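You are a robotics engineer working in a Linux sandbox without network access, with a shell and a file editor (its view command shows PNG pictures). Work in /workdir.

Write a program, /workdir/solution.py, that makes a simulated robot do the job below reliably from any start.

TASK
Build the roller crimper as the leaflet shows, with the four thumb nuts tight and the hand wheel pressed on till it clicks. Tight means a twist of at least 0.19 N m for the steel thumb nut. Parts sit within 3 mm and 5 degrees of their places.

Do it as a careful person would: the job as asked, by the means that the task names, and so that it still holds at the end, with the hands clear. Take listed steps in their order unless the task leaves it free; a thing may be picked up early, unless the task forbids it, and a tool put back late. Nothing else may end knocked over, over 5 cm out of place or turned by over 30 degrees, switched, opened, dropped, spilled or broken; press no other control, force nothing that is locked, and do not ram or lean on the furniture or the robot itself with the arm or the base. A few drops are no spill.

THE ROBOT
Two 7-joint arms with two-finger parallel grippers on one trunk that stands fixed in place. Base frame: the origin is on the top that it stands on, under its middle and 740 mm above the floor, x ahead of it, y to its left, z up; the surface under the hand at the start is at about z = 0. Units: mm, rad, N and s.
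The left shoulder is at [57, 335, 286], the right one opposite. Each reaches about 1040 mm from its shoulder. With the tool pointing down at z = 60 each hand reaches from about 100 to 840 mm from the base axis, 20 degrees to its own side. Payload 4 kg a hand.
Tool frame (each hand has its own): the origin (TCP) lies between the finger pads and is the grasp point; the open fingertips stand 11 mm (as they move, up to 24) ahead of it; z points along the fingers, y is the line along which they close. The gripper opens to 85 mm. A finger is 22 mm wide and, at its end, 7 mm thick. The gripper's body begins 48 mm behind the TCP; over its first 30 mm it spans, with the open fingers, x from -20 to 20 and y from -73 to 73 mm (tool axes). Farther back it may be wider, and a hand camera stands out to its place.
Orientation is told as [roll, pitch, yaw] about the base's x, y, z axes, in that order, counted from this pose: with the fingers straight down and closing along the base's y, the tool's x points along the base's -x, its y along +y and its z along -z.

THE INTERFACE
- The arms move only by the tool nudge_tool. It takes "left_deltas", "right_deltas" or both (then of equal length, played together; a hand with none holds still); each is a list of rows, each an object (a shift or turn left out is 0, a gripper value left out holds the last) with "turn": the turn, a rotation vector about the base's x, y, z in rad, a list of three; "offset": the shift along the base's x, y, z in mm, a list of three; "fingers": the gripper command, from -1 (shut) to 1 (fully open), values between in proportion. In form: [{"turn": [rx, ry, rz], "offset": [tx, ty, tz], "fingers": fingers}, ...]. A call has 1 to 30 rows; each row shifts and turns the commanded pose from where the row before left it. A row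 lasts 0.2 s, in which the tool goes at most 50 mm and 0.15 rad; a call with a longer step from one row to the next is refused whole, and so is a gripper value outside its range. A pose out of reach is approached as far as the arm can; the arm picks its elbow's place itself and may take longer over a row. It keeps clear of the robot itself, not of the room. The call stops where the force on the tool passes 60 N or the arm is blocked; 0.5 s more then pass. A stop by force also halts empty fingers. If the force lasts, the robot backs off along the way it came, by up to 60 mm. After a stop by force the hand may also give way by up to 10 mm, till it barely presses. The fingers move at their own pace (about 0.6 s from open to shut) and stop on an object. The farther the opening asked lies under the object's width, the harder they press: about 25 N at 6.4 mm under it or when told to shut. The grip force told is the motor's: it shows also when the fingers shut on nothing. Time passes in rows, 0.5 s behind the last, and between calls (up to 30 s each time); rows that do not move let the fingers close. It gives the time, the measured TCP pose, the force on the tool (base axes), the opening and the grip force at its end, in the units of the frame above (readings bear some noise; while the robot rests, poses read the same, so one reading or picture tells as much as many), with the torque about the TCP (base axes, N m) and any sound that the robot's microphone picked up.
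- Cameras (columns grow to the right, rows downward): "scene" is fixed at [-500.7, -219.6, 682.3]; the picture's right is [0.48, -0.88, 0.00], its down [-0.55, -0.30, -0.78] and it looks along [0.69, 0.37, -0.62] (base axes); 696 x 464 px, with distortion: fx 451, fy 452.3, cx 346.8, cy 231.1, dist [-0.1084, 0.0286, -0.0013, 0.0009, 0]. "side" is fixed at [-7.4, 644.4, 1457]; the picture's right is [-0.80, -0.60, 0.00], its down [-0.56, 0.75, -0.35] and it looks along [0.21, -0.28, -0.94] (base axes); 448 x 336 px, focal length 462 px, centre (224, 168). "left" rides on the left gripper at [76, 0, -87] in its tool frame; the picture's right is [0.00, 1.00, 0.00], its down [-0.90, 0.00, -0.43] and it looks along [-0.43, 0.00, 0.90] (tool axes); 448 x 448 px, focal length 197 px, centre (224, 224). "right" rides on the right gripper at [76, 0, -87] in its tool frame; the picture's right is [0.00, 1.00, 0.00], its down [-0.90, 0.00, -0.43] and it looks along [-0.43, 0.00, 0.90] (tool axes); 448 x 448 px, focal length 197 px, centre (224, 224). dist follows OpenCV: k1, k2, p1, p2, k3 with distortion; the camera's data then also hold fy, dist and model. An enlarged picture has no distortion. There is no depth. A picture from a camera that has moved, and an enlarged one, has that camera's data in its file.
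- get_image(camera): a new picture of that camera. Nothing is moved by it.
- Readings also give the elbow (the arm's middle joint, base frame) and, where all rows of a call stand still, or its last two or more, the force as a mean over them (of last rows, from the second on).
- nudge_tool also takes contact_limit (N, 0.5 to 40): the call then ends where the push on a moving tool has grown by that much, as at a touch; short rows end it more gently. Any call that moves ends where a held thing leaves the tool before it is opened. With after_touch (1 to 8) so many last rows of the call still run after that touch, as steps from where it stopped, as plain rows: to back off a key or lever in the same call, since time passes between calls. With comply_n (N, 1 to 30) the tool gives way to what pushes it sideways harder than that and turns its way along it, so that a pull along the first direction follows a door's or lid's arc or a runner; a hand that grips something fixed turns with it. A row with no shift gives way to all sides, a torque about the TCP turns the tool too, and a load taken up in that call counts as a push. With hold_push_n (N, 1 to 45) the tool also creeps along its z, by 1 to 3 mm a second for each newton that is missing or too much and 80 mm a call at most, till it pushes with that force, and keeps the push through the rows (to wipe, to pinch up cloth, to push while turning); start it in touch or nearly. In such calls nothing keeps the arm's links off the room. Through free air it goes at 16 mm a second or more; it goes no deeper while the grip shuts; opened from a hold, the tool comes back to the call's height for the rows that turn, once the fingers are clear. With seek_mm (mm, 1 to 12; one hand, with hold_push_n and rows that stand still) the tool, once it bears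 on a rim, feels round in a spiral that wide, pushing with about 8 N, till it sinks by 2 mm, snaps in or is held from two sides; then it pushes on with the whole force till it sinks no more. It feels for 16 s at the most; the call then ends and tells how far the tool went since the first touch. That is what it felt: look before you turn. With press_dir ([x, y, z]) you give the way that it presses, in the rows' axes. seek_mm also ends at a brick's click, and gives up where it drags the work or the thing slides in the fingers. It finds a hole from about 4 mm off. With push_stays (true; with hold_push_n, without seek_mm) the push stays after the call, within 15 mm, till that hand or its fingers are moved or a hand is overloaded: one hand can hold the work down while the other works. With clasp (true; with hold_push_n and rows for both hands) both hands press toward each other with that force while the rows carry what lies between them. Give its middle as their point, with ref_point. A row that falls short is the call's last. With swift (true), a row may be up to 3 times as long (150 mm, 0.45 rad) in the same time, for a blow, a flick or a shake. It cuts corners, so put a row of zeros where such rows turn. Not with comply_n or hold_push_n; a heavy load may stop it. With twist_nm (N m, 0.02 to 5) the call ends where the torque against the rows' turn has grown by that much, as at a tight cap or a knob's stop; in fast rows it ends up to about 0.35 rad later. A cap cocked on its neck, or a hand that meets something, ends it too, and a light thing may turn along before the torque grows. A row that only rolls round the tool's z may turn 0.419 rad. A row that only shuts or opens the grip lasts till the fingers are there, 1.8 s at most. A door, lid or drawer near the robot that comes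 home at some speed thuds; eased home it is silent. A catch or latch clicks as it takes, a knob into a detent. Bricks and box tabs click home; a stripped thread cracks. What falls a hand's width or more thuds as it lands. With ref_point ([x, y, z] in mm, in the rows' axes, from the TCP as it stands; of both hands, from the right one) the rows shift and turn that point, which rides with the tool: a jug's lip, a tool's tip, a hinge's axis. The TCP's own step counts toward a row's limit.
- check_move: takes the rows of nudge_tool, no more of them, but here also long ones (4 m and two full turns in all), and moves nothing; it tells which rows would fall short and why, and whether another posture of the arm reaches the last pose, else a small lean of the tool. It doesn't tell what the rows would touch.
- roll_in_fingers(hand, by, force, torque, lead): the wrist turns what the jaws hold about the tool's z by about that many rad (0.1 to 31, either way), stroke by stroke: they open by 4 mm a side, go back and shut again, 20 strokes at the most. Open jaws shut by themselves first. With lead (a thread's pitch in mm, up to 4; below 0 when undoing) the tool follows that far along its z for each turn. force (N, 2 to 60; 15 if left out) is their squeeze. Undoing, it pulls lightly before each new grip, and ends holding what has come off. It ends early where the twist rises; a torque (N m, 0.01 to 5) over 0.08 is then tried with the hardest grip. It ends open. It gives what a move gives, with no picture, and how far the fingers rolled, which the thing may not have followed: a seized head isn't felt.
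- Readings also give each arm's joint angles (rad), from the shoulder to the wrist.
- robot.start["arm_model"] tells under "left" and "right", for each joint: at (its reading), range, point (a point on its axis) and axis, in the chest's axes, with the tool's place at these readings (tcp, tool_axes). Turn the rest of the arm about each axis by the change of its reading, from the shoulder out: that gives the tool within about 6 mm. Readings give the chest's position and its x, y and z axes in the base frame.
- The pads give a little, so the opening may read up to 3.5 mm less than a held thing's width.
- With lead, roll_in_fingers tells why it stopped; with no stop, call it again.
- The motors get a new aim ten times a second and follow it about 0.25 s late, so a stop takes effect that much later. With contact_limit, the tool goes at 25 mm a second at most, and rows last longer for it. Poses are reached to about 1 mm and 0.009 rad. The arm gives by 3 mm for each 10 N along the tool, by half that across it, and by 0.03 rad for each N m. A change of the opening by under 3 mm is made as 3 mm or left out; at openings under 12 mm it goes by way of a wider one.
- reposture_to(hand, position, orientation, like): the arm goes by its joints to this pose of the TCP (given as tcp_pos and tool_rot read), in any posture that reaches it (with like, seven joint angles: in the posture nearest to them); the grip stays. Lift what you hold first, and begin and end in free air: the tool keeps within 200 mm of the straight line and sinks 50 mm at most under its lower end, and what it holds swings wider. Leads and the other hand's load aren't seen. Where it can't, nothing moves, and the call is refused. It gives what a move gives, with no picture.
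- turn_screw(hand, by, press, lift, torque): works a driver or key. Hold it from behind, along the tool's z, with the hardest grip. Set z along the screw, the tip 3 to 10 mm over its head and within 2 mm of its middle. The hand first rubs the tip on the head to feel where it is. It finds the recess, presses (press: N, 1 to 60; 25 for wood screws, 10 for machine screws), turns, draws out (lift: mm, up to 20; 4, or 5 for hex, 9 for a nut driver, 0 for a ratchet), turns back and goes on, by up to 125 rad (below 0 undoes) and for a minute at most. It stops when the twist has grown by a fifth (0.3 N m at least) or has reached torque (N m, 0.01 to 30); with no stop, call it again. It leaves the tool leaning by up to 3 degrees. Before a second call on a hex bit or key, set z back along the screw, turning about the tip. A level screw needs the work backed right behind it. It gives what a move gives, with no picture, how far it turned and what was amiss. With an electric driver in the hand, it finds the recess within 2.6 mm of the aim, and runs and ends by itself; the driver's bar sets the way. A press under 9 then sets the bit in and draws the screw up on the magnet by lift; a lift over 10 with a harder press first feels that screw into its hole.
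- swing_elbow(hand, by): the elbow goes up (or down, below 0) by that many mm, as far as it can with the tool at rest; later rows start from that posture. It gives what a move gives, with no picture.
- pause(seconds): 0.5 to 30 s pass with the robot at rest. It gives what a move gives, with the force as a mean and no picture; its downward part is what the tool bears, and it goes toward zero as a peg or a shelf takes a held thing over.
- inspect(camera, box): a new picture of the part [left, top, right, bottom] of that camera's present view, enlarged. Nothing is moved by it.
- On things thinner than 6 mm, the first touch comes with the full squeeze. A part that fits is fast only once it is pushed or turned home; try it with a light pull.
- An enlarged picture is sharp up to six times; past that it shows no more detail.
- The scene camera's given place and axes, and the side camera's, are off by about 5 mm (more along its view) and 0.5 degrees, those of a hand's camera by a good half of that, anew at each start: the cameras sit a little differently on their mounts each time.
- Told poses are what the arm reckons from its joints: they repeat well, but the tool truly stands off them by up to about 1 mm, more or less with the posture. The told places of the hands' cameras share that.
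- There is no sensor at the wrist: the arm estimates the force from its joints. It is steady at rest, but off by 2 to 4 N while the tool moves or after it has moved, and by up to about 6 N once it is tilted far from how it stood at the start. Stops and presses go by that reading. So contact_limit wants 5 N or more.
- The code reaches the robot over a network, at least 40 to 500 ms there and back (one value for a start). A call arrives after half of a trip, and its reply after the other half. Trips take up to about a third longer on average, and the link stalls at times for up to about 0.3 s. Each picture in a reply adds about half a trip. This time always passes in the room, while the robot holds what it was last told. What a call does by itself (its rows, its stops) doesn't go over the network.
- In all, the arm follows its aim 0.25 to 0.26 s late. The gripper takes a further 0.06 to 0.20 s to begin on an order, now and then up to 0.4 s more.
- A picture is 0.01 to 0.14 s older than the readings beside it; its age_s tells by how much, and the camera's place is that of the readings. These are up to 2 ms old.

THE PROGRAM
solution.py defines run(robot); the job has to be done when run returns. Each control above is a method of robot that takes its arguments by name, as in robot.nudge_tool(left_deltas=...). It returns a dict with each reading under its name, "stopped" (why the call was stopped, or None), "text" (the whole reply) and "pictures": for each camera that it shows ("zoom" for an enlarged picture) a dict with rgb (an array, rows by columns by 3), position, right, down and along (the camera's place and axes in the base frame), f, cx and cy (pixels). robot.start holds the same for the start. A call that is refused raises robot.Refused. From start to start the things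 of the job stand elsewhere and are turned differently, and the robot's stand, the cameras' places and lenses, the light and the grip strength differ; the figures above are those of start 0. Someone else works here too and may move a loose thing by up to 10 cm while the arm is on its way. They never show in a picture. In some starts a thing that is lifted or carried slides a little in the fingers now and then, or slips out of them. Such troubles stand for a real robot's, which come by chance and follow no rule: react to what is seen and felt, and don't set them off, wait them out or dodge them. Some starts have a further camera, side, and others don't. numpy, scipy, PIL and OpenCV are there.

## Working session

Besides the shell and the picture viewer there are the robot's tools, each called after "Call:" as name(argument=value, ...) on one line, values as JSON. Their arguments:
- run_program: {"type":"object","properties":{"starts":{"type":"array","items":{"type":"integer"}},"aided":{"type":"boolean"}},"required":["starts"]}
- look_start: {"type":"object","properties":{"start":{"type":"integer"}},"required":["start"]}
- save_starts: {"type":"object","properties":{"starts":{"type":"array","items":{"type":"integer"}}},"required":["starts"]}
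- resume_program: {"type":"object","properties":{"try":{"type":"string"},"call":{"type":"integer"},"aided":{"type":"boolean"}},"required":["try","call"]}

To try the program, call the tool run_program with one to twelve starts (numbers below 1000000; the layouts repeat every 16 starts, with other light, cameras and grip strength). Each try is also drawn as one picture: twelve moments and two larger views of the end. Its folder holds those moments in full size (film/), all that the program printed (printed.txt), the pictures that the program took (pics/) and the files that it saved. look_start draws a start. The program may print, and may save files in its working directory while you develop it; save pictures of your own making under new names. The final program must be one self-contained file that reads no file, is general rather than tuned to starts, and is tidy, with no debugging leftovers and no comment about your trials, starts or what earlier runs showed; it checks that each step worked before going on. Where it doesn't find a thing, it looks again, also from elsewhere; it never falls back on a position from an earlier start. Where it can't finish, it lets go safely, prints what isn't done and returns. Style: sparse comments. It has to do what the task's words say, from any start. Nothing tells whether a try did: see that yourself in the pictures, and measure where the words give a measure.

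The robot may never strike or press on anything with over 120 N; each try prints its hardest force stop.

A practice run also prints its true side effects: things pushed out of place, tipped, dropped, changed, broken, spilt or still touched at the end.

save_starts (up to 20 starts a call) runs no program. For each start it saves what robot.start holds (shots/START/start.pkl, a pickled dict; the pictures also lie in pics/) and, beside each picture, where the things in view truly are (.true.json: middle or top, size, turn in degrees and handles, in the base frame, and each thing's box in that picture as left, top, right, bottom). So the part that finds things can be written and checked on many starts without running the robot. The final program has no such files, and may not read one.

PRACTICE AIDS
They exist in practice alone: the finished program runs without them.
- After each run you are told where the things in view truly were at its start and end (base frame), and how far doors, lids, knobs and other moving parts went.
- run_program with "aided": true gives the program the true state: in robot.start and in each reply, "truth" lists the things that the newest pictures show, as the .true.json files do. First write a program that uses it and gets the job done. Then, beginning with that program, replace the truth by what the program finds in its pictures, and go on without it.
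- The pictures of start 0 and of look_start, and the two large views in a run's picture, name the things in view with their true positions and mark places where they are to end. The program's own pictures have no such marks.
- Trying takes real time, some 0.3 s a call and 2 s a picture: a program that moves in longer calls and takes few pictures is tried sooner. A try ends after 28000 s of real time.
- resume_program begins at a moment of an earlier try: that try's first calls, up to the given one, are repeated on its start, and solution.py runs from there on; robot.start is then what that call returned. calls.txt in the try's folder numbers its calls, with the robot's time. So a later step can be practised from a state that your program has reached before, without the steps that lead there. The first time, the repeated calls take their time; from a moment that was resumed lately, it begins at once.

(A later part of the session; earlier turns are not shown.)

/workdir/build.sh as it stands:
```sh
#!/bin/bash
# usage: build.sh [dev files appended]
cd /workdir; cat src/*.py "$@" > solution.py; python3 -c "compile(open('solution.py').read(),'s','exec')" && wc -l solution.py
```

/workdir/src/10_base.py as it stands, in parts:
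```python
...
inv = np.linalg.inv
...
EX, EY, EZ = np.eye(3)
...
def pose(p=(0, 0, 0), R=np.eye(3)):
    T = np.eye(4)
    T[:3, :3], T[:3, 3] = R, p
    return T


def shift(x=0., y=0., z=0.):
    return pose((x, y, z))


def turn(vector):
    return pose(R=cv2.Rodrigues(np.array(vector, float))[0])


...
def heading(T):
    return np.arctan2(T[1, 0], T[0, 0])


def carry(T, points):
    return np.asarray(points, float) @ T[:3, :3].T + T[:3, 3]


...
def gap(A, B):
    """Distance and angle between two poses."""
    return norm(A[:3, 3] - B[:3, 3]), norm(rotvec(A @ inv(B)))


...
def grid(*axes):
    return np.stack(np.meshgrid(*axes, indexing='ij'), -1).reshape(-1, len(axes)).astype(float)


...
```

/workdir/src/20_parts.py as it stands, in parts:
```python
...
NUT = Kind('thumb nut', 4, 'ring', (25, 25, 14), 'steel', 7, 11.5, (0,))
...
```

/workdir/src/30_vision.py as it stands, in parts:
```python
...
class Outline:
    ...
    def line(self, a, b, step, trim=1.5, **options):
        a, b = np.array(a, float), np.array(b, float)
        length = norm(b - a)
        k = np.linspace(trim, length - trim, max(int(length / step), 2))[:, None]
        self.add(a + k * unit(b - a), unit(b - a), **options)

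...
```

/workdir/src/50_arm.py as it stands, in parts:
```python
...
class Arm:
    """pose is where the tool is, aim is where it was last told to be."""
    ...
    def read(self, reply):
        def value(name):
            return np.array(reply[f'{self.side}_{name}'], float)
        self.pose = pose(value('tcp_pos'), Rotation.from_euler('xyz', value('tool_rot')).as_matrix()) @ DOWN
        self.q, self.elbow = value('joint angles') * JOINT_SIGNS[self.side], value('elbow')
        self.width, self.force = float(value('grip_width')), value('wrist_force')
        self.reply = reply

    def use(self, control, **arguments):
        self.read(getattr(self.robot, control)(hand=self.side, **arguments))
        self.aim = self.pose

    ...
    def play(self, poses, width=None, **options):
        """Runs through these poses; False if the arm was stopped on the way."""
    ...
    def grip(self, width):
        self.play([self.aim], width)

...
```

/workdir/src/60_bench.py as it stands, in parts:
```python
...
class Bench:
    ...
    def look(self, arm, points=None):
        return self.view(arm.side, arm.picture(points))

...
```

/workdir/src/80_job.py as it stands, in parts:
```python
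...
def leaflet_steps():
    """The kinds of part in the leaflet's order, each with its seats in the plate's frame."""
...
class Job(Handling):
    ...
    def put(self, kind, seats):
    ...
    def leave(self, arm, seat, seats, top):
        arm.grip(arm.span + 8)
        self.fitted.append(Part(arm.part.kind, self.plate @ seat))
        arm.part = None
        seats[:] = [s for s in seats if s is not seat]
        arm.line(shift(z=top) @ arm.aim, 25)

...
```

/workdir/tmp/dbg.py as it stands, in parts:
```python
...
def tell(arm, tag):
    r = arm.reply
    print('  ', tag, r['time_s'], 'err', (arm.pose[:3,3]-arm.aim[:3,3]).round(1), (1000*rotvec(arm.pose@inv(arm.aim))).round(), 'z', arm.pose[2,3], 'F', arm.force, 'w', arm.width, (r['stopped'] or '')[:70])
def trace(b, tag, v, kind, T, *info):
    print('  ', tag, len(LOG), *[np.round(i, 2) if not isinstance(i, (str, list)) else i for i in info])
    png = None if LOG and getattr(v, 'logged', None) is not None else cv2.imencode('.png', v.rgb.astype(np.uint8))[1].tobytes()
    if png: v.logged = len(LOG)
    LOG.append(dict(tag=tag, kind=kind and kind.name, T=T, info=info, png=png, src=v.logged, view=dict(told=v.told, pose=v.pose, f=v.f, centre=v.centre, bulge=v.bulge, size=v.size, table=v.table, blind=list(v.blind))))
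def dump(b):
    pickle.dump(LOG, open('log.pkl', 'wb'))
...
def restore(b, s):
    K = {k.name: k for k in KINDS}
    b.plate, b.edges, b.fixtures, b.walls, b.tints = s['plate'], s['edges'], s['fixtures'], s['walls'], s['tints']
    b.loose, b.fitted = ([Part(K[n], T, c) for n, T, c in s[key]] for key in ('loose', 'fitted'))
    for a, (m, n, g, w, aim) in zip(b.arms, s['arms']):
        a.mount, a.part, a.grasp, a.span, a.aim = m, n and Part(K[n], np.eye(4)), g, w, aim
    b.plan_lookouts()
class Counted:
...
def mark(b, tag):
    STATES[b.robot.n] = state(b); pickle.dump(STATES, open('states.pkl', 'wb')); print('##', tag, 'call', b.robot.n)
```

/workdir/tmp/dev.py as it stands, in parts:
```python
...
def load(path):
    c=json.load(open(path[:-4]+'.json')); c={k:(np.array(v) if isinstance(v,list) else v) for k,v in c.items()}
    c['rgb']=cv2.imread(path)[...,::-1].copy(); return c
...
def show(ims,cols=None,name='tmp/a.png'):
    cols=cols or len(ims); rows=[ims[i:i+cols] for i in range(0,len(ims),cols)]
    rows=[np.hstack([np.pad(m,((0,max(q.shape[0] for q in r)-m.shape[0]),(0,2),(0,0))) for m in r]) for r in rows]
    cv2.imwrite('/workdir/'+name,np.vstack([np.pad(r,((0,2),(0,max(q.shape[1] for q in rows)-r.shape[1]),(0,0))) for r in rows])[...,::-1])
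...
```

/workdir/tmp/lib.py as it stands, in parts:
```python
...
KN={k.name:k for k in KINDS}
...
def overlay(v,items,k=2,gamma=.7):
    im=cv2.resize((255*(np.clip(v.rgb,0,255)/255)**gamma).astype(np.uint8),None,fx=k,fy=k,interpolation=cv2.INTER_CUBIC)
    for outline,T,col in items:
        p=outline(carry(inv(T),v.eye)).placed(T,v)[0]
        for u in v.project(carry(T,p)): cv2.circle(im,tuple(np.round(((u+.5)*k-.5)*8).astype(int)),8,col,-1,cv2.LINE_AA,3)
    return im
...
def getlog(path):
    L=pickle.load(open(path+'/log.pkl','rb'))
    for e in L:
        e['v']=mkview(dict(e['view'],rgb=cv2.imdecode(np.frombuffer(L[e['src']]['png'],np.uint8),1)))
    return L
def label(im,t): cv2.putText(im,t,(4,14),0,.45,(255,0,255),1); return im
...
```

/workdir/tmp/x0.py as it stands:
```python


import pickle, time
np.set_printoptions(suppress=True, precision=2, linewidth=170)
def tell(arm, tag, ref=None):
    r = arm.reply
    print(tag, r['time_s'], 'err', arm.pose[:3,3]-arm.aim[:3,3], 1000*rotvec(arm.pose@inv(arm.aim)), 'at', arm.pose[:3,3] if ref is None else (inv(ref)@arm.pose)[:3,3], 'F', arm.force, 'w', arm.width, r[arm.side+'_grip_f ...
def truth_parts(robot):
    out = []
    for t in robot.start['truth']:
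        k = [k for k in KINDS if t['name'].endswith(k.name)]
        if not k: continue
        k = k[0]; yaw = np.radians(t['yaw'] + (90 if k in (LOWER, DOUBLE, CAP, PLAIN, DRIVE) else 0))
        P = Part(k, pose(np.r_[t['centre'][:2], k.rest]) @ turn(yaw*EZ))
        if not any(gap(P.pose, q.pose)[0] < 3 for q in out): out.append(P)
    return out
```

Call:
run_program(starts=[2])

```text
start 2: the program ran to its end; ended at 504 s after 277 calls; force stops 0; side effects: none; picture: runs/012_start2/film.png
truly, at the start (base frame, mm): lower bearing block middle [180.0, -86.0, 13.0], turned -49.0 degrees; lower bearing block middle [494.0, -191.0, 13.0], turned -61.0 degrees; plain roller middle [296.0, 334.0, 23.0], turned -86.0 degrees; double bearing block middle [242.0, -327.0, 15.0], turned 70.0 degrees; double bearing block middle [486.0, -20.0, 15.0], turned -151.0 degrees; drive roller middle [380.0, 420.0, 23.0], turned -87.0 degrees; bearing cap middle [352.0, -284.0, 14.0], turned 62.0 degrees; bearing cap middle [543.0, -265.0, 14.0], turned -32.0 degrees; spring bush middle [437.0, -122.0, 8.0], turned -145.0 degrees; spring bush middle [230.0, 49.0, 8.0], turned 64.0 degrees; spring bush middle [484.0, -134.0, 8.0], turned -153.0 degrees; spring bush middle [196.0, -177.0, 8.0], turned 37.0 degrees; feed table middle [366.0, 491.0, 20.0], turned -1.0 degrees; depth stop middle [383.0, 648.0, 26.0], turned -70.0 degrees; steel thumb nut middle [111.0, -170.0, 7.0], turned 0.0 degrees; steel thumb nut middle [246.0, -103.0, 7.0], turned 30.0 degrees
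truly, at the end (base frame, mm): lower bearing block middle [369.0, 272.0, 23.0], turned 90.0 degrees; lower bearing block middle [368.0, 28.0, 23.0], turned -90.0 degrees; plain roller middle [368.0, 149.0, 35.0], turned 180.0 degrees; double bearing block middle [368.0, 28.0, 51.0], turned 90.0 degrees; double bearing block middle [368.0, 272.0, 51.0], turned -90.0 degrees; drive roller middle [368.0, 141.0, 65.0], turned -180.0 degrees; bearing cap middle [368.0, 273.0, 80.0], turned 90.0 degrees; bearing cap middle [368.0, 29.0, 80.0], turned -90.0 degrees; spring bush middle [343.0, 272.0, 102.0], turned -115.0 degrees; spring bush middle [393.0, 272.0, 102.0], turned 113.0 degrees; spring bush middle [393.0, 28.0, 102.0], turned -145.0 degrees; spring bush middle [343.0, 28.0, 102.0], turned 68.0 degrees; feed table middle [366.0, 491.0, 20.0], turned -1.0 degrees; depth stop middle [383.0, 648.0, 26.0], turned -70.0 degrees; steel thumb nut middle [111.0, -170.0, 7.0], turned 0.0 degrees; steel thumb nut middle [246.0, -103.0, 7.0], turned 30.0 degrees
 32.4 
   shut 392.3 err [-0.8  0.4 -0. ] [ 7. -1.  1.] z 41.7 F [ 0.5 -0.1 -0.5] w 18.3 
   in hand 32 0.97 [0.55 0.54 0.21] [-1.65  1.16  9.64]
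   plate 33 0.98 [-0.08  0.74] [-0.02]
   insert 0.0 0.0 left [0.4  0.24 0.52] 403.0 err [-1.2  0.6  1.7] [-3. -8.  3.] z 108.0 F [ 2.2 -0.2  1.2] w 18.3 
## spring bush call 213
plan spring bush left [227.  49.] 0.01 0.0 30 [-0.41 -0.11  0.65  1.83  0.07  1.4  -0.09]
   measure 34 0.96
   fitted 35 0.84 [ 2.   -0.13]
   down 417.1 err [-0.  -0.2 -0.2] [ 2.  6. -1.] z 27.1 F [ 1.2  0.2 -1.2] w 30.4 
   shut 418.1 err [-0.  -0.2 -0.1] [ 2.  6. -1.] z 27.2 F [ 1.1  0.  -1.1] w 15.6 
   in hand 36 0.55 [-1.4   0.21  0.36] [ 0.29  0.79 -0.  ]
   plate 37 0.99 [ 0.23 -0.6 ] [7.63]
   insert 0.0 0.0 left [-0.1  -0.94  0.26] 427.2 err [ 0.4 -0.8  1.3] [-3.  1.  2.] z 121.1 F [ 0.2 -0.4  4.1] w 15.6 
## spring bush call 229
plan spring bush left [ 193. -177.] 0.01 0.0 30 [-0.54  0.25  0.46  2.06 -0.16  0.86  0.18]
   measure 38 0.89
   fitted 39 0.84 [ 2.16 -0.71]
   down 438.9 err [ 0.1 -0.5 -0.6] [2. 1. 3.] z 26.7 F [ 1.1 -0.1 -0.5] w 30.4 
   shut 440.0 err [ 0.2 -0.6 -0.4] [2. 1. 3.] z 26.9 F [ 1.3 -0.3 -0.2] w 14.8 
   in hand 40 0.57 [-0.93  0.02  0.2 ] [ 1.83  3.04 -0.  ]
   plate 41 0.98 [-0.42 -0.12] [5.3]
   insert 0.0 0.0 left [-0.43 -0.19 -0.2 ] 449.1 err [-0.3 -0.7  0.7] [-1.  6. -6.] z 120.5 F [-0.3 -0.6  2.1] w 14.8 
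## spring bush call 245
plan spring bush right [ 433. -122.] 0.02 0.0 30 [ 0.31 -0.11 -0.55  1.84 -0.06  1.39  0.08]
   measure 42 0.98
   fitted 43 0.82 [ 2.76 -0.67]
   down 463.0 err [-1.5  0.3  0.2] [ 1. -5.  2.] z 27.5 F [0.7 0.  0.8] w 30.4 
   shut 464.0 err [-1.6  0.3  0.2] [ 1. -5.  2.] z 27.5 F [0.6 0.  0.9] w 16.0 
   in hand 44 0.69 [-0.15  1.36  0.15] [-1.48  2.57  0.  ]
   plate 45 0.99 [ 0.06 -0.8 ] [-0.39]
   insert 0.0 0.0 left [ 0.12 -0.62  0.07] 474.0 err [-1.  -0.   1.5] [11. -4. -1.] z 121.4 F [-0.4 -0.8  0.8] w 16.0 
## spring bush call 261
plan spring bush left [ 481. -135.] 0.03 0.0 30 [ 0.05 -0.18  0.98  1.84  0.15  1.41 -0.19]
   measure 46 0.91
   fitted 47 0.84 [ 2.81 -0.52]
   down 492.5 err [-0.6 -0.6 -0.5] [6. 3. 2.] z 26.8 F [-0.2 -0.3 -0.7] w 30.0 
   shut 493.6 err [-0.5 -0.7 -0.3] [6. 3. 2.] z 27.0 F [-0.1 -0.4 -0.3] w 14.8 
   in hand 48 0.51 [-1.63 -1.59  0.65] [-1.68  1.22  0.  ]
   plate 49 0.88 [ 0.15 -0.46] [5.52]
   insert 0.0 0.0 left [-0.23 -0.36  0.04] 502.2 err [-0.5 -0.8  0.6] [ 0.  2. -2.] z 120.4 F [-0.2  0.   2.2] w 14.8 
## thumb nut call 277
```

```bash
cd /workdir; head -92 runs/012_start2/printed.txt | cut -c1-170; tail -1 runs/012_start2/calls.txt
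```

```text
   swing [0.6  0.91] [ 1.03 -0.04] 2.6 0.8 
   swing [ 1.56 -0.69] [ 1.37 -0.31] 1.6 0.6 
   swing [ 0.77 -1.1 ] [ 0.59 -0.81] 1.4 0.9 
## lower bearing block call 36
plan lower bearing block right [ 500. -191.] 0.22 0.0 32 [ 0.59  0.35 -0.81  1.79  0.29  1.11  0.89]
   measure 0 0.94
   fitted 1 1.0 [-6.66  2.62]
   down 105.8 err [ 0.3  0.2 -0. ] [ 2. -2.  2.] z 37.7 F [ 0.6  0.8 -0.2] w 31.6 
   shut 106.9 err [ 0.4  0.3 -0.1] [ 2. -2.  2.] z 37.6 F [ 0.3  0.7 -0.1] w 17.9 
   in hand 2 0.95 [ 0.5  -0.36  0.12] [0.45 2.1  0.62]
   plate 3 0.99 [0.08 0.56] [-0.53]
   insert 0.0 0.0 left [ 0.28  0.17 -0.08] 120.1 err [0.2 0.1 0.6] [-2. -2.  3.] z 47.4 F [0.  0.1 2.3] w 17.9 
## lower bearing block call 52
plan lower bearing block left [180. -86.] 0.35 0.0 32 [ 0.3  -0.14  0.79  1.84  0.1   1.4  -0.12]
   measure 4 0.97
   fitted 5 0.92 [-1.08  0.13]
   down 137.6 err [-0.4 -0.1 -0.6] [2. 2. 3.] z 37.1 F [ 0.8 -0.1  0.5] w 32.0 
   shut 138.8 err [-0.5 -0.  -0.6] [2. 2. 3.] z 37.1 F [ 0.7 -0.3  0.8] w 17.9 
   in hand 6 0.92 [2.33 1.11 0.52] [-2.42  2.66  0.81]
   plate 7 1.0 [ 0.29 -0.33] [5.82]
   insert 0.0 0.0 left [-0.14 -0.21  0.52] 155.5 err [-0.3  0.1  1.4] [-5. -6. -2.] z 47.1 F [1.3 0.5 2.5] w 17.9 
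## plain roller call 69
plan plain roller left [295. 334.] 1.6 0.2 44.5 [-0.48  0.18  0.35  2.11 -0.09  0.87 -0.08]
   measure 8 0.94
   fitted 9 0.67 [-0.37 -2.54]
   down 165.1 err [-0.9  0.2 -0.4] [-5. -3.  3.] z 40.4 F [ 0.7 -1.3 -0.1] w 44.5 
   shut 166.2 err [-0.4  0.6  0.4] [-5. -3.  4.] z 41.2 F [ 0.3 -0.8 -0.8] w 29.6 
   in hand 10 0.97 [ 0.09 -0.11  1.49] [-0.    5.28 11.29]
   plate 11 1.0 [ 0.52 -0.3 ] [4.65]
   insert 0.0 0.0 left [-0.69  0.31  1.19] 177.3 err [-0.9  1.2  1.9] [-3.  8.  3.] z 53.6 F [0.2 0.7 1.6] w 29.2 
## double bearing block call 84
plan double bearing block left [492. -17.] 0.12 0.0 32 [-0.67  0.35  0.01  1.89  0.17  1.02  0.83]
   measure 12 0.91
   fitted 13 0.9 [-0.32  7.97]
   down 186.7 err [-0.8  0.7 -1.3] [-4.  3.  7.] z 41.4 F [ 1.3 -0.2  0.1] w 31.6 
   shut 187.7 err [-0.7  0.7 -1. ] [-5.  5. -2.] z 41.7 F [1.3 0.1 0.6] w 17.9 
   in hand 14 0.88 [0.23 1.27 1.42] [-7.79  4.41 -3.84]
   plate 15 1.0 [ 0.22 -0.52] [5.7]
   insert 0.0 0.0 left [-1.56  0.42  1.23] 200.4 err [0. 0. 0.] [0. 0. 0.] z 77.5 F [ 0.9 -0.1  0.1] w 17.9 stopped in row 23 (left hand): the force on the tool changed b
## double bearing block call 99
plan double bearing block left [ 228. -305.] 0.33 0.0 32 [-0.52  0.16  0.41  2.11 -0.1   0.88 -0.04]
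   measure 16 0.83
   fitted 17 0.35 [-16.98  15.29]
   swing [-0.26  0.91] [-0.14  0.73] 1.4 1.1 
   swing [0.14 0.92] [0.26 0.72] 1.2 1.2 
plan double bearing block left [ 239. -326.] 0.35 0.0 32 [ 0.1   0.64  0.56  1.28 -0.34  1.31  0.26]
   measure 18 0.92
   fitted 19 1.0 [-2.54  0.83]
   down 307.3 err [-0.4  0.8 -1.1] [-2.  1.  5.] z 41.6 F [ 0.3 -0.1 -0.2] w 32.4 
   shut 308.5 err [-0.4  0.7 -0.6] [-3.  1.  5.] z 42.1 F [0.2 0.1 0. ] w 17.9 
   in hand 20 0.9 [-0.44  0.21  0.96] [-2.81 -0.55 -0.85]
   plate 21 1.0 [-0.1  -0.28] [5.53]
   insert 0.0 0.0 left [-0.14  0.57 71.66] 318.4 err [0. 0. 0.] [ 0. -0. -0.] z 148.8 F [0.6 0.2 0.9] w 17.9 stopped in row 6 (left hand): the force on the tool changed b
   insert 1.5 0.0 left [ 2.46  0.17 86.76] 321.3 err [0. 0. 0.] [ 0. -0. -0.] z 163.9 F [0.1 0.  0.1] w 17.9 stopped in row 3 (left hand): the force on the tool changed b
   insert 0.8 1.3 left [ 1.8   1.62 86.65] 324.0 err [0. 0. 0.] [ 0.  0. -0.] z 163.8 F [0.6 0.6 0.8] w 17.9 stopped in row 3 (left hand): the force on the tool changed b
   insert -0.7 1.3 left [-0.88  0.71  1.17] 330.9 err [0. 0. 0.] [-0.  0. -0.] z 78.3 F [ 0.1 -0.9  1.1] w 17.9 stopped in row 23 (left hand): the force on the tool chang
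## drive roller call 166
plan drive roller left [368. 421.] 0.29 0.0 44.5 [-1.05  0.41  0.39  1.76 -0.18  1.   -0.61]
   measure 22 0.88
   fitted 23 0.64 [ 2.58 -2.11]
   down 341.9 err [-0.  -0.6  0.3] [ 2.  4. -2.] z 39.4 F [ 0.3  0.2 -0.6] w 44.5 
   shut 343.5 err [-0.  -0.5  0.5] [ 2.  2. -2.] z 39.6 F [ 0.1  0.2 -0.6] w 29.2 
   in hand 24 0.83 [-0.03 -1.16 -1.18] [-0.01 28.63  4.41]
   plate 25 1.0 [ 0.24 -0.38] [5.23]
   insert 0.0 0.0 left [-1.09 -0.1  -1.08] 354.0 err [ 0.1 -0.1  0.4] [13.  2.  4.] z 82.4 F [ 0.4 -0.6 -0.7] w 29.2 
## bearing cap call 181
plan bearing cap left [ 351. -287.] 0.16 0.0 32 [-0.54  0.26  0.04  2.   -0.04  0.86  1.1 ]
   measure 26 1.0
   fitted 27 1.0 [ 1.44 -1.56]
   down 365.3 err [-0.  -0.5 -1.2] [ 4.  8. -3.] z 40.5 F [0.3 0.6 1.4] w 32.4 
   shut 366.7 err [-0.2 -0.5  0.2] [-3.  4. -2.] z 41.9 F [0.2 0.3 0.5] w 17.9 
   in hand 28 0.96 [-0.46  1.06  1.  ] [-4.08  2.85 -0.22]
   plate 29 1.0 [ 0.18 -0.55] [5.28]
   insert 0.0 0.0 left [-0.61 -0.75  0.9 ] 379.2 err [ 0.3 -0.2  1.9] [-4.  1.  2.] z 107.8 F [-0.2  0.2  4.6] w 17.9 
## bearing cap call 197
plan bearing cap right [ 542. -268.] 0.36 0.0 32 [ 0.   -0.09 -0.28  1.83 -0.03  1.39  0.03]
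   measure 30 1.0
   fitted 31 1.0 [1.56 1.55]
   down 391.2 err [-1.8  0.1 -0.5] [5. 0. 1.] z 41.2 F [ 1.4 -0.7  0.2] w 32.4 
   shut 392.3 err [-0.8  0.4 -0. ] [ 7. -1.  1.] z 41.7 F [ 0.5 -0.1 -0.5] w 18.3 
   in hand 32 0.97 [0.55 0.54 0.21] [-1.65  1.16  9.64]
   plate 33 0.98 [-0.08  0.74] [-0.02]
   insert 0.0 0.0 left [0.4  0.24 0.52] 403.0 err [-1.2  0.6  1.7] [-3. -8.  3.] z 108.0 F [ 2.2 -0.2  1.2] w 18.3 
## spring bush call 213
plan spring bush left [227.  49.] 0.01 0.0 30 [-0.41 -0.11  0.65  1.83  0.07  1.4  -0.09]
   measure 34 0.96
   fitted 35 0.84 [ 2.   -0.13]
   down 417.1 err [-0.  -0.2 -0.2] [ 2.  6. -1.] z 27.1 F [ 1.2  0.2 -1.2] w 30.4 
   shut 418.1 err [-0.  -0.2 -0.1] [ 2.  6. -1.] z 27.2 F [ 1.1  0.  -1.1] w 15.6 
   in hand 36 0.55 [-1.4   0.21  0.36] [ 0.29  0.79 -0.  ]
   plate 37 0.99 [ 0.23 -0.6 ] [7.63]
   insert 0.0 0.0 left [-0.1  -0.94  0.26] 427.2 err [ 0.4 -0.8  1.3] [-3.  1.  2.] z 121.1 F [ 0.2 -0.4  4.1] w 15.6 
277 504.3 s nudge_tool
```

```bash
cd /workdir; cat > tmp/v.py <<'EOF'
# usage: v.py run k cols idx...
exec(open('/workdir/tmp/lib.py').read())
L=getlog(sys.argv[1]); ims=[]; k=float(sys.argv[2])
for i in map(int,sys.argv[4:]):
    e=L[i]; ims.append(label(overlay(e['v'],[(KN[e['kind']].outline if e['kind'] else plate_outline,e['T'],(0,255,0))] if e['T'] is not None else [],k,.85),f"{i} {e['tag']}"))
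show(ims,int(sys.argv[3]))
EOF
python3 tmp/v.py runs/012_start2 1.3 3 9 10 21 22 35 36
```

```text
(no output)
```

View /workdir/tmp/a.png

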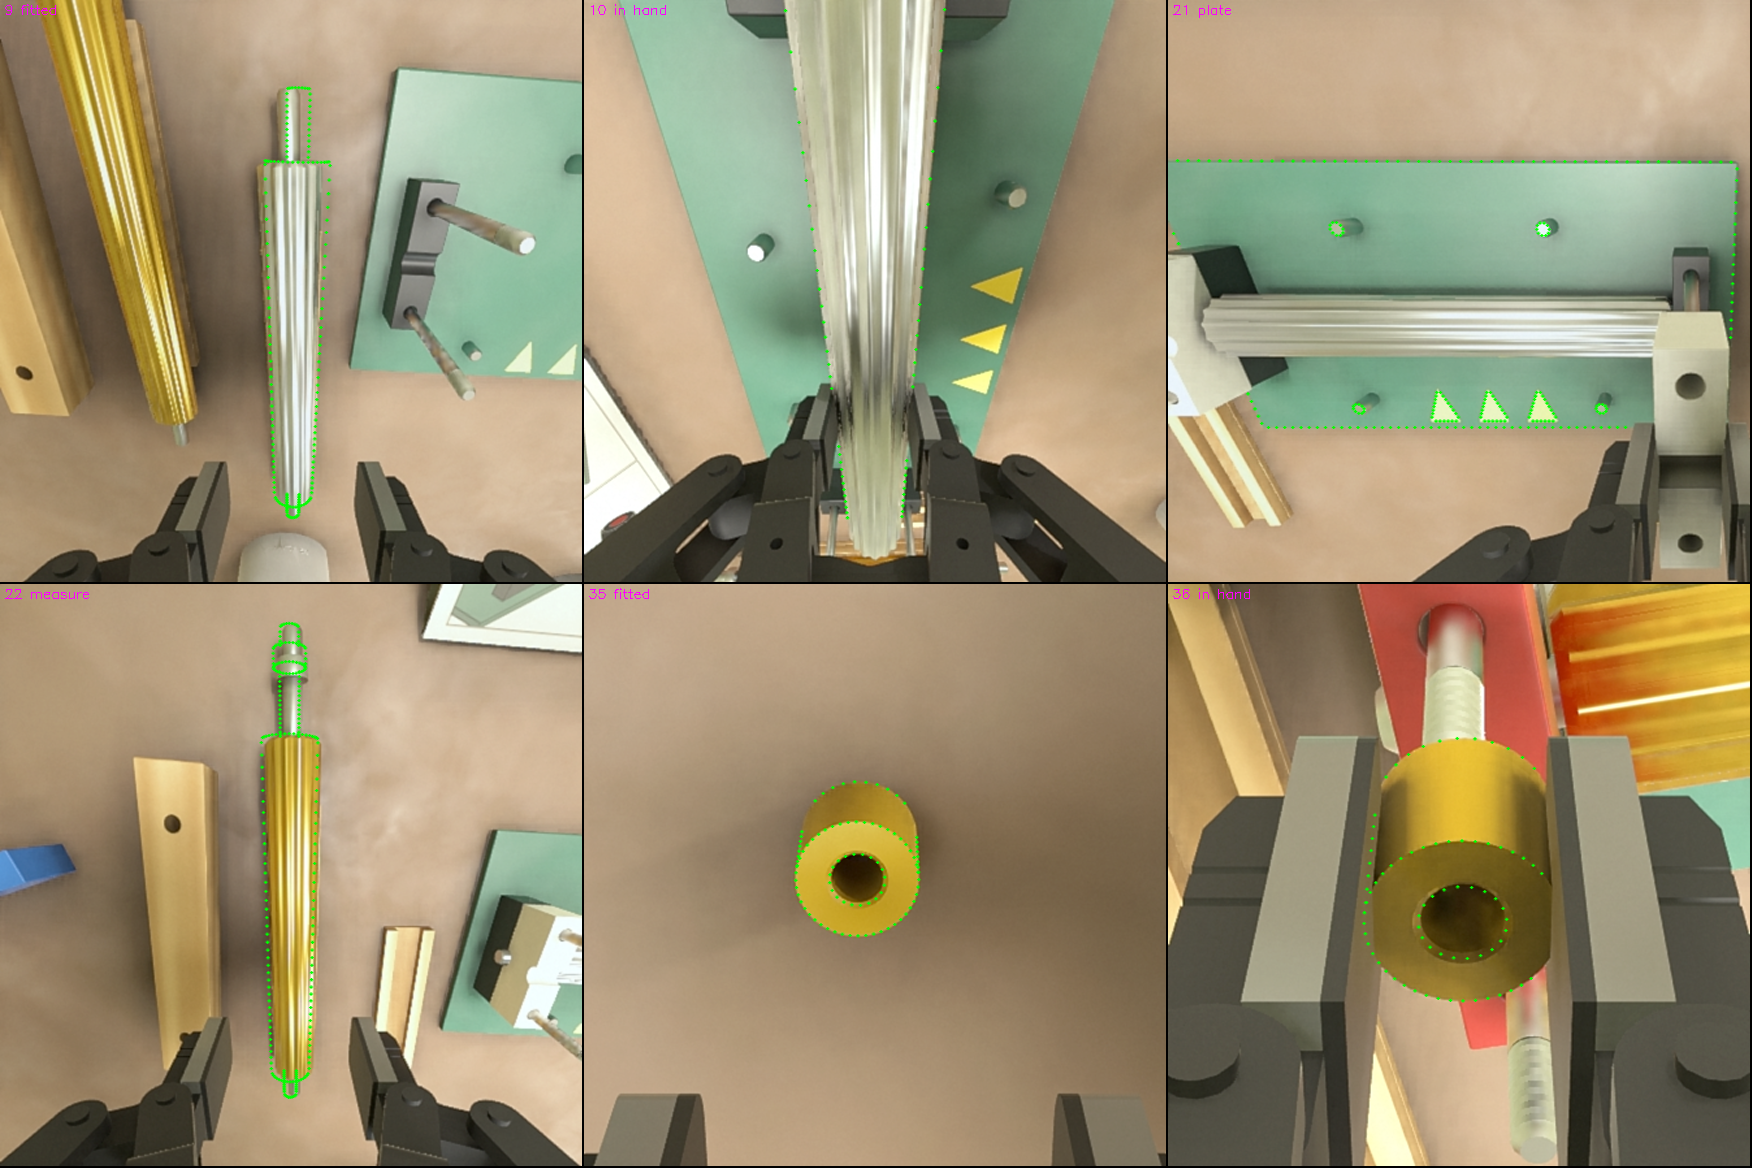

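```bash
cd /workdir; cat > resume.sh <<'EOF'
#!/bin/bash
# usage: resume.sh run call devfile   -> embeds saved state
cd /workdir; python3 - "$1" "$2" > tmp/_state.py <<'EOP'
import pickle,sys
print("\nCALL = %s\nSTATE = pickle.loads(bytes.fromhex('%s'))"%(sys.argv[2],pickle.dumps(pickle.load(open(f'runs/{sys.argv[1]}/states.pkl','rb'))[int(sys.argv[2])]).hex()))
EOP
./build.sh tmp/dbg.py tmp/_state.py "$3"
EOF
chmod +x resume.sh
cat > tmp/x6.py <<'EOF'
def special(self, arm, target, height, seat, seats, top):
    goal = target @ inv(arm.grasp) @ inv(arm.pose) @ arm.aim
    def left(tag): tell(arm, f'{tag} left {(inv(target) @ arm.pose @ arm.grasp)[:3, 3]} torque {arm.reply[arm.side+"_ft_torque"]}')
    print('height', height, 'grasp', arm.grasp[:3, 3])
    arm.line(shift(z=height + 4) @ goal, 10)
    arm.line(shift(z=height - 8) @ goal, 2, contact_limit=8); left('touch')
    arm.play([arm.aim] * 4, hold_push_n=6); left('push'); print(arm.reply['text'][:300])
    for k in range(4):
        arm.use('roll_in_fingers', by=6.28 if k == 0 else 31, force=20, torque=.3, lead=1); left('rolled'); t = arm.reply['text']; print(t[:400], '...', t[-300:])
        trace(self, 'after', self.look(arm, carry(target, grid((-20, 20), (-20, 20), (-10, 25)))), NUT, target)
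    self.leave(arm, seat, seats, top)
Job.special = special
def run(robot):
    b = Job(Counted(robot, CALL)); restore(b, STATE)
    try:
        for kind, seats in leaflet_steps():
            seats = [s for s in seats if not any(p.kind is kind and gap(p.pose, b.plate @ s)[0] < 5 for p in b.fitted)]
            while seats:
                mark(b, kind.name)
                b.put(kind, seats)
                return
    finally:
        dump(b)
EOF
./resume.sh 012_start2 277 tmp/x6.py
```

```text
1337 solution.py
```

Call:
resume_program(try="012_start2", call=277)

```text
start 2: the program ran to its end; ended at 708 s after 24 calls; force stops 0; side effects: none; picture: runs/013_start2/film.png
truly, at the start (base frame, mm): lower bearing block middle [180.0, -86.0, 13.0], turned -49.0 degrees; lower bearing block middle [494.0, -191.0, 13.0], turned -61.0 degrees; plain roller middle [296.0, 334.0, 23.0], turned -86.0 degrees; double bearing block middle [242.0, -327.0, 15.0], turned 70.0 degrees; double bearing block middle [486.0, -20.0, 15.0], turned -151.0 degrees; drive roller middle [380.0, 420.0, 23.0], turned -87.0 degrees; bearing cap middle [352.0, -284.0, 14.0], turned 62.0 degrees; bearing cap middle [543.0, -265.0, 14.0], turned -32.0 degrees; spring bush middle [437.0, -122.0, 8.0], turned -145.0 degrees; spring bush middle [230.0, 49.0, 8.0], turned 64.0 degrees; spring bush middle [484.0, -134.0, 8.0], turned -153.0 degrees; spring bush middle [196.0, -177.0, 8.0], turned 37.0 degrees; feed table middle [366.0, 491.0, 20.0], turned -1.0 degrees; depth stop middle [383.0, 648.0, 26.0], turned -70.0 degrees; steel thumb nut middle [111.0, -170.0, 7.0], turned 0.0 degrees; steel thumb nut middle [246.0, -103.0, 7.0], turned 30.0 degrees
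truly, at the end (base frame, mm): lower bearing block middle [368.0, 272.0, 23.0], turned 90.0 degrees; lower bearing block middle [368.0, 28.0, 23.0], turned -90.0 degrees; plain roller middle [367.0, 149.0, 36.0], turned 180.0 degrees; double bearing block middle [368.0, 28.0, 51.0], turned 90.0 degrees; double bearing block middle [367.0, 272.0, 51.0], turned -90.0 degrees; drive roller middle [368.0, 141.0, 65.0], turned -180.0 degrees; bearing cap middle [367.0, 273.0, 80.0], turned 90.0 degrees; bearing cap middle [368.0, 29.0, 80.0], turned -90.0 degrees; spring bush middle [343.0, 272.0, 102.0], turned -115.0 degrees; spring bush middle [392.0, 272.0, 102.0], turned 113.0 degrees; spring bush middle [393.0, 28.0, 102.0], turned -145.0 degrees; spring bush middle [343.0, 28.0, 102.0], turned 68.0 degrees; feed table middle [366.0, 491.0, 20.0], turned -1.0 degrees; depth stop middle [383.0, 648.0, 26.0], turned -70.0 degrees; steel thumb nut middle [111.0, -170.0, 7.0], turned 0.0 degrees; steel thumb nut middle [392.0, 272.0, 117.0], turned 44.0 degrees
] z 138.9 F [-1.2  1.2 -0.6] w 37.4 
time_s: 607.6
left_tcp_pos: [392.5, 272.3, 138.9]
left_tool_rot: [-0.002, -0.005, -1.243]
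left_wrist_force: [-1.2, 1.2, -0.6]
left_mean force: [-1.21, 1.03, -0.76]
left_ft_torque: [-0.29, -0.07, -0.1]
left_grip_width: 37.4
left_grip_force: 0.1
left_joint angles: [-0.721, 1.019, -1.621, 2.082, 1.058, 1.346, 3.067]
left_elbow: [319.3, 573.0, 512.2]
right_tcp_pos: [326.6, -412.2, 340.6]
right_tool_ro ... 3, 0.38, 0.27]
right_grip_width: 23.8
right_grip_force: 0.0
right_joint angles: [0.241, -0.101, 0.492, 1.838, 0.045, 1.391, -0.056]
right_elbow: [23.1, -345.0, 705.0]
chest position: [-0.1, -0.1, 285.8]
chest axes: [[1.0, 0.0, 0.0], [0.0, 1.0, 0.0], [0.0, 0.0, 1.0]]
fingers rolled: 13.614
strokes: 5
   after 5
   rolled left [2.62 0.11 4.51] torque [-0.01, 0.02, -0.18] 666.7 err [0. 0. 0.] [-0.  0.  0.] z 137.3 F [ 1.2 -0.4 -1.2] w 37.4 
time_s: 666.7
left_tcp_pos: [392.5, 272.5, 137.3]
left_tool_rot: [-0.003, 0.007, -1.243]
left_wrist_force: [1.2, -0.4, -1.2]
left_mean force: [1.17, -0.39, -1.39]
left_ft_torque: [-0.01, 0.02, -0.18]
left_grip_width: 37.4
left_grip_force: 0.0
left_joint angles: [-0.707, 1.028, -1.618, 2.077, 1.061, 1.361, 3.058]
left_elbow: [324.2, 571.0, 509.1]
right_tcp_pos: [326.6, -412.2, 340.6]
right_tool_rot ... 0.3, 0.4, 0.25]
right_grip_width: 23.8
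right_grip_force: 0.0
right_joint angles: [0.239, -0.101, 0.49, 1.838, 0.045, 1.391, -0.056]
right_elbow: [23.1, -345.0, 705.0]
chest position: [-0.1, -0.1, 285.8]
chest axes: [[1.0, 0.0, 0.0], [0.0, 1.0, 0.0], [0.0, 0.0, 1.0]]
fingers rolled: 12.566
strokes: 5
   after 6
   rolled left [1.54 0.95 4.03] torque [-0.24, -0.04, -0.23] 706.0 err [0. 0. 0.] [-0.  0. -0.] z 136.8 F [ 0.8  1.  -1.4] w 37.1 the twist at the wrist rose to the torque asked for
time_s: 706.0
left_tcp_pos: [392.5, 272.1, 136.8]
left_tool_rot: [0.01, 0.005, -0.002]
left_wrist_force: [0.8, 1.0, -1.4]
left_mean force: [0.9, 1.03, -1.24]
left_ft_torque: [-0.24, -0.04, -0.23]
left_grip_width: 37.1
left_grip_force: 0.1
left_joint angles: [-0.663, 0.695, -1.264, 2.079, 0.815, 1.009, 2.107]
left_elbow: [262.9, 500.9, 613.0]
right_tcp_pos: [326.7, -412.2, 340.6]
right_tool_rot: [- ... 
right_joint angles: [0.239, -0.101, 0.49, 1.838, 0.045, 1.391, -0.056]
right_elbow: [23.1, -345.0, 705.0]
chest position: [-0.1, -0.1, 285.8]
chest axes: [[1.0, 0.0, 0.0], [0.0, 1.0, 0.0], [0.0, 0.0, 1.0]]
fingers rolled: 5.428
strokes: 4
stopped: the twist at the wrist rose to the torque asked for
   after 7
```

```bash
cd /workdir; grep -v "^left_\|^right_\|^chest" runs/013_start2/printed.txt | head -32 | cut -c1-200; tail -25 runs/013_start2/calls.txt; python3 tmp/v.py runs/013_start2 1 4 1 2 4 7
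```

```text
## thumb nut call 277
plan thumb nut left [ 245. -103.] 0.03 0.0 39 [-1.02  0.48  0.4   1.71 -0.21  0.99  0.07]
   measure 0 0.88
   fitted 1 0.5 [ 0.79 -0.65]
   down 511.3 err [-0.4 -0.8 -0.9] [5. 1. 6.] z 25.5 F [ 0.6 -0.2  0.6] w 38.6 
   shut 512.5 err [-0.4 -0.8 -0.9] [ 5.  1. -3.] z 25.5 F [ 0.8 -0.4  0.2] w 25.0 
   in hand 2 0.68 [-0.95 -1.71  2.71] [ 7.12  3.84 -0.  ]
   plate 3 1.0 [ 0.11 -0.65] [7.54]
height 12.0 grasp [ 0.64  0.95 15.79]
   touch left [ 0.53 -0.66 14.51] torque [-0.05, 0.01, -0.13] 521.9 err [0. 0. 0.] [-0. -0. -0.] z 147.3 F [0.6 0.4 0.2] w 25.0 stopped in row 4 (left hand): the force on the tool changed by as much
   push left [ 1.31 -1.93  9.51] torque [-0.15, -0.03, -0.11] 523.3 err [0. 0. 0.] [-0.  0.  0.] z 142.3 F [ 3.7 -1.6 -0.2] w 25.0 
time_s: 523.3
   rolled left [1.8  0.63 7.91] torque [-0.16, 0.06, -0.28] 546.9 err [0. 0. 0.] [ 0. -0. -0.] z 140.7 F [ 0.5  0.9 -2.3] w 37.4 
time_s: 546.9
fingers rolled: 6.283
strokes: 3
   after 4
   rolled left [ 2.38 -0.18  6.11] torque [-0.29, -0.07, -0.1] 607.6 err [0. 0. 0.] [ 0. -0. -0.] z 138.9 F [-1.2  1.2 -0.6] w 37.4 
time_s: 607.6
fingers rolled: 13.614
strokes: 5
   after 5
   rolled left [2.62 0.11 4.51] torque [-0.01, 0.02, -0.18] 666.7 err [0. 0. 0.] [-0.  0.  0.] z 137.3 F [ 1.2 -0.4 -1.2] w 37.4 
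time_s: 666.7
fingers rolled: 12.566
strokes: 5
   after 6
   rolled left [1.54 0.95 4.03] torque [-0.24, -0.04, -0.23] 706.0 err [0. 0. 0.] [-0.  0. -0.] z 136.8 F [ 0.8  1.  -1.4] w 37.1 the twist at the wrist rose to the torque asked for
time_s: 706.0
fingers rolled: 5.428
strokes: 4
stopped: the twist at the wrist rose to the torque asked for
277 504.3 s nudge_tool
278 507.1 s nudge_tool
279 507.1 s inspect
280 508.3 s nudge_tool
281 511.3 s nudge_tool
282 512.5 s nudge_tool
283 513.6 s nudge_tool
284 514.8 s nudge_tool
285 518.4 s nudge_tool
286 519.6 s nudge_tool
287 519.6 s inspect
288 519.7 s inspect
289 520.5 s nudge_tool
290 521.9 s nudge_tool
291 523.3 s nudge_tool
292 546.9 s roll_in_fingers
293 547.0 s inspect
294 607.6 s roll_in_fingers
295 607.6 s inspect
296 666.7 s roll_in_fingers
297 666.8 s inspect
298 706.0 s roll_in_fingers
299 706.1 s inspect
300 707.0 s nudge_tool
301 708.0 s nudge_tool
```

View /workdir/tmp/a.png

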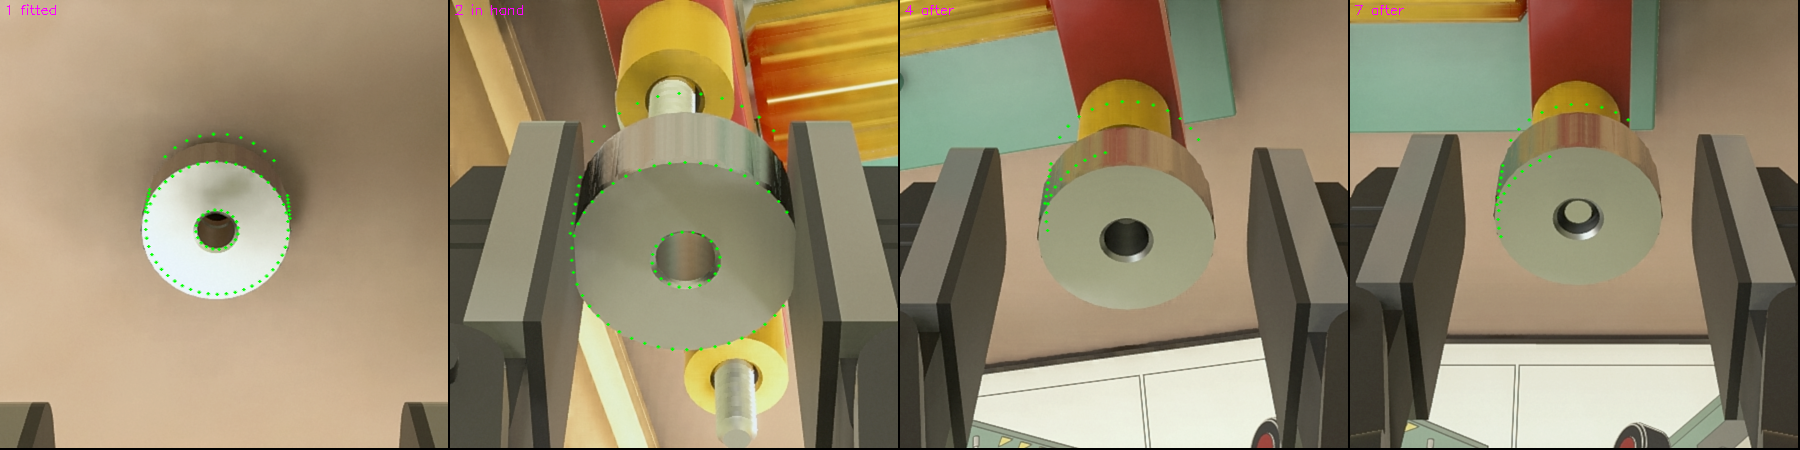

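```bash
cd /workdir; cat > tmp/x7.py <<'EOF'
def run(robot):
    arm = Arm(robot, 'left')
    def t(tag): print(tag, round(heading(arm.pose), 3), 'tz', arm.reply['left_ft_torque'][2], 'w', arm.width, arm.force, (arm.reply['stopped'] or '')[:50], [l for l in arm.reply['text'].split('\n') if 'sound' in l or 'hear' in l])
    arm.line(turn(1.5*EZ)[:3,:3].tolist() and pose(arm.aim[:3,3], (turn(1.5*EZ) @ arm.aim)[:3,:3]))
    for k in range(2):
        arm.line(arm.aim @ turn(.1*EZ), rest=2); t('free')
    arm.grip(0); t('shut')
    for k in range(14):
        arm.line(arm.aim @ turn((.03 if k < 4 else .15)*EZ), rest=2); t('tighten')
    for k in range(5):
        arm.line(arm.aim @ turn(-.04*EZ), rest=2); t('back')
    arm.grip(37); t('open')
EOF
./build.sh tmp/dbg.py tmp/x7.py
```

```text
1323 solution.py
```

Call:
resume_program(try="013_start2", call=299)

```text
start 2: the program ran to its end; ended at 738 s after 24 calls; force stops 0; side effects: none; picture: runs/014_start2/film.png
truly, at the start (base frame, mm): lower bearing block middle [180.0, -86.0, 13.0], turned -49.0 degrees; lower bearing block middle [494.0, -191.0, 13.0], turned -61.0 degrees; plain roller middle [296.0, 334.0, 23.0], turned -86.0 degrees; double bearing block middle [242.0, -327.0, 15.0], turned 70.0 degrees; double bearing block middle [486.0, -20.0, 15.0], turned -151.0 degrees; drive roller middle [380.0, 420.0, 23.0], turned -87.0 degrees; bearing cap middle [352.0, -284.0, 14.0], turned 62.0 degrees; bearing cap middle [543.0, -265.0, 14.0], turned -32.0 degrees; spring bush middle [437.0, -122.0, 8.0], turned -145.0 degrees; spring bush middle [230.0, 49.0, 8.0], turned 64.0 degrees; spring bush middle [484.0, -134.0, 8.0], turned -153.0 degrees; spring bush middle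 [196.0, -177.0, 8.0], turned 37.0 degrees; feed table middle [366.0, 491.0, 20.0], turned -1.0 degrees; depth stop middle [383.0, 648.0, 26.0], turned -70.0 degrees; steel thumb nut middle [111.0, -170.0, 7.0], turned 0.0 degrees; steel thumb nut middle [246.0, -103.0, 7.0], turned 30.0 degrees
truly, at the end (base frame, mm): lower bearing block middle [368.0, 272.0, 23.0], turned 90.0 degrees; lower bearing block middle [368.0, 28.0, 23.0], turned -90.0 degrees; plain roller middle [367.0, 149.0, 36.0], turned 180.0 degrees; double bearing block middle [368.0, 28.0, 51.0], turned 90.0 degrees; double bearing block middle [367.0, 272.0, 51.0], turned -90.0 degrees; drive roller middle [368.0, 141.0, 65.0], turned -180.0 degrees; bearing cap middle [367.0, 273.0, 80.0], turned 90.0 degrees; bearing cap middle [368.0, 29.0, 80.0], turned -90.0 degrees; spring bush middle [343.0, 272.0, 102.0], turned -115.0 degrees; spring bush middle [392.0, 272.0, 102.0], turned 113.0 degrees; spring bush middle [393.0, 28.0, 102.0], turned -145.0 degrees; spring bush middle [343.0, 28.0, 102.0], turned 68.0 degrees; feed table middle [366.0, 491.0, 20.0], turned -1.0 degrees; depth stop middle [383.0, 648.0, 26.0], turned -70.0 degrees; steel thumb nut middle [111.0, -170.0, 7.0], turned 0.0 degrees; steel thumb nut middle [392.0, 272.0, 117.0], turned 37.0 degrees
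free -1.742 tz -0.16 w 37.1 [ 1.   0.2 -1.6]  []
free -1.843 tz -0.14 w 37.1 [ 0.8 -0.1 -1.2]  []
shut -1.843 tz -0.22 w 25.0 [ 1.7 -1.1 -1.1]  []
tighten -1.865 tz 0.08 w 25.0 [ 1.  -0.6 -1.3]  []
tighten -1.896 tz 0.04 w 25.0 [-0.4 -0.4  0. ]  []
tighten -1.927 tz -0.07 w 25.0 [-0.2  0.1 -0.8]  []
tighten -1.96 tz -0.09 w 25.0 [ 0.3 -0.1 -2. ]  []
tighten -2.107 tz -0.01 w 24.2 [-0.4  0.5 -1.5]  []
tighten -2.254 tz 0.12 w 24.6 [ 0.4 -0.7 -2.4]  []
tighten -2.405 tz 0.04 w 25.0 [-0.1  0.2 -0.6]  []
tighten -2.562 tz -0.04 w 25.0 [ 0.2  1.4 -1.3]  []
tighten -2.713 tz -0.05 w 24.6 [ 0.1  0.1 -1.3]  []
tighten -2.854 tz -0.03 w 25.0 [ 1.8 -0.5 -1.9]  []
tighten -3.011 tz 0.1 w 25.0 [ 0.5  0.7 -1.5]  []
tighten 3.121 tz -0.13 w 25.0 [ 0.3  0.9 -1.6]  []
tighten 2.98 tz 0.01 w 24.6 [ 1.7 -0.8 -0.6]  []
tighten 2.824 tz 0.18 w 25.0 [-1.9 -1.4  1.2]  []
back 2.855 tz -0.14 w 25.0 [ 0.4 -0.3  0. ]  []
back 2.899 tz -0.19 w 25.0 [ 0.5 -0.2 -0.4]  []
back 2.94 tz -0.23 w 24.6 [1.6 0.3 0. ]  []
back 2.975 tz -0.11 w 24.6 [1.  0.7 0.3]  []
back 3.013 tz -0.15 w 24.2 [0.6 1.4 0.7]  []
open 3.022 tz -0.09 w 37.1 [0.4 1.2 0. ]  []
```

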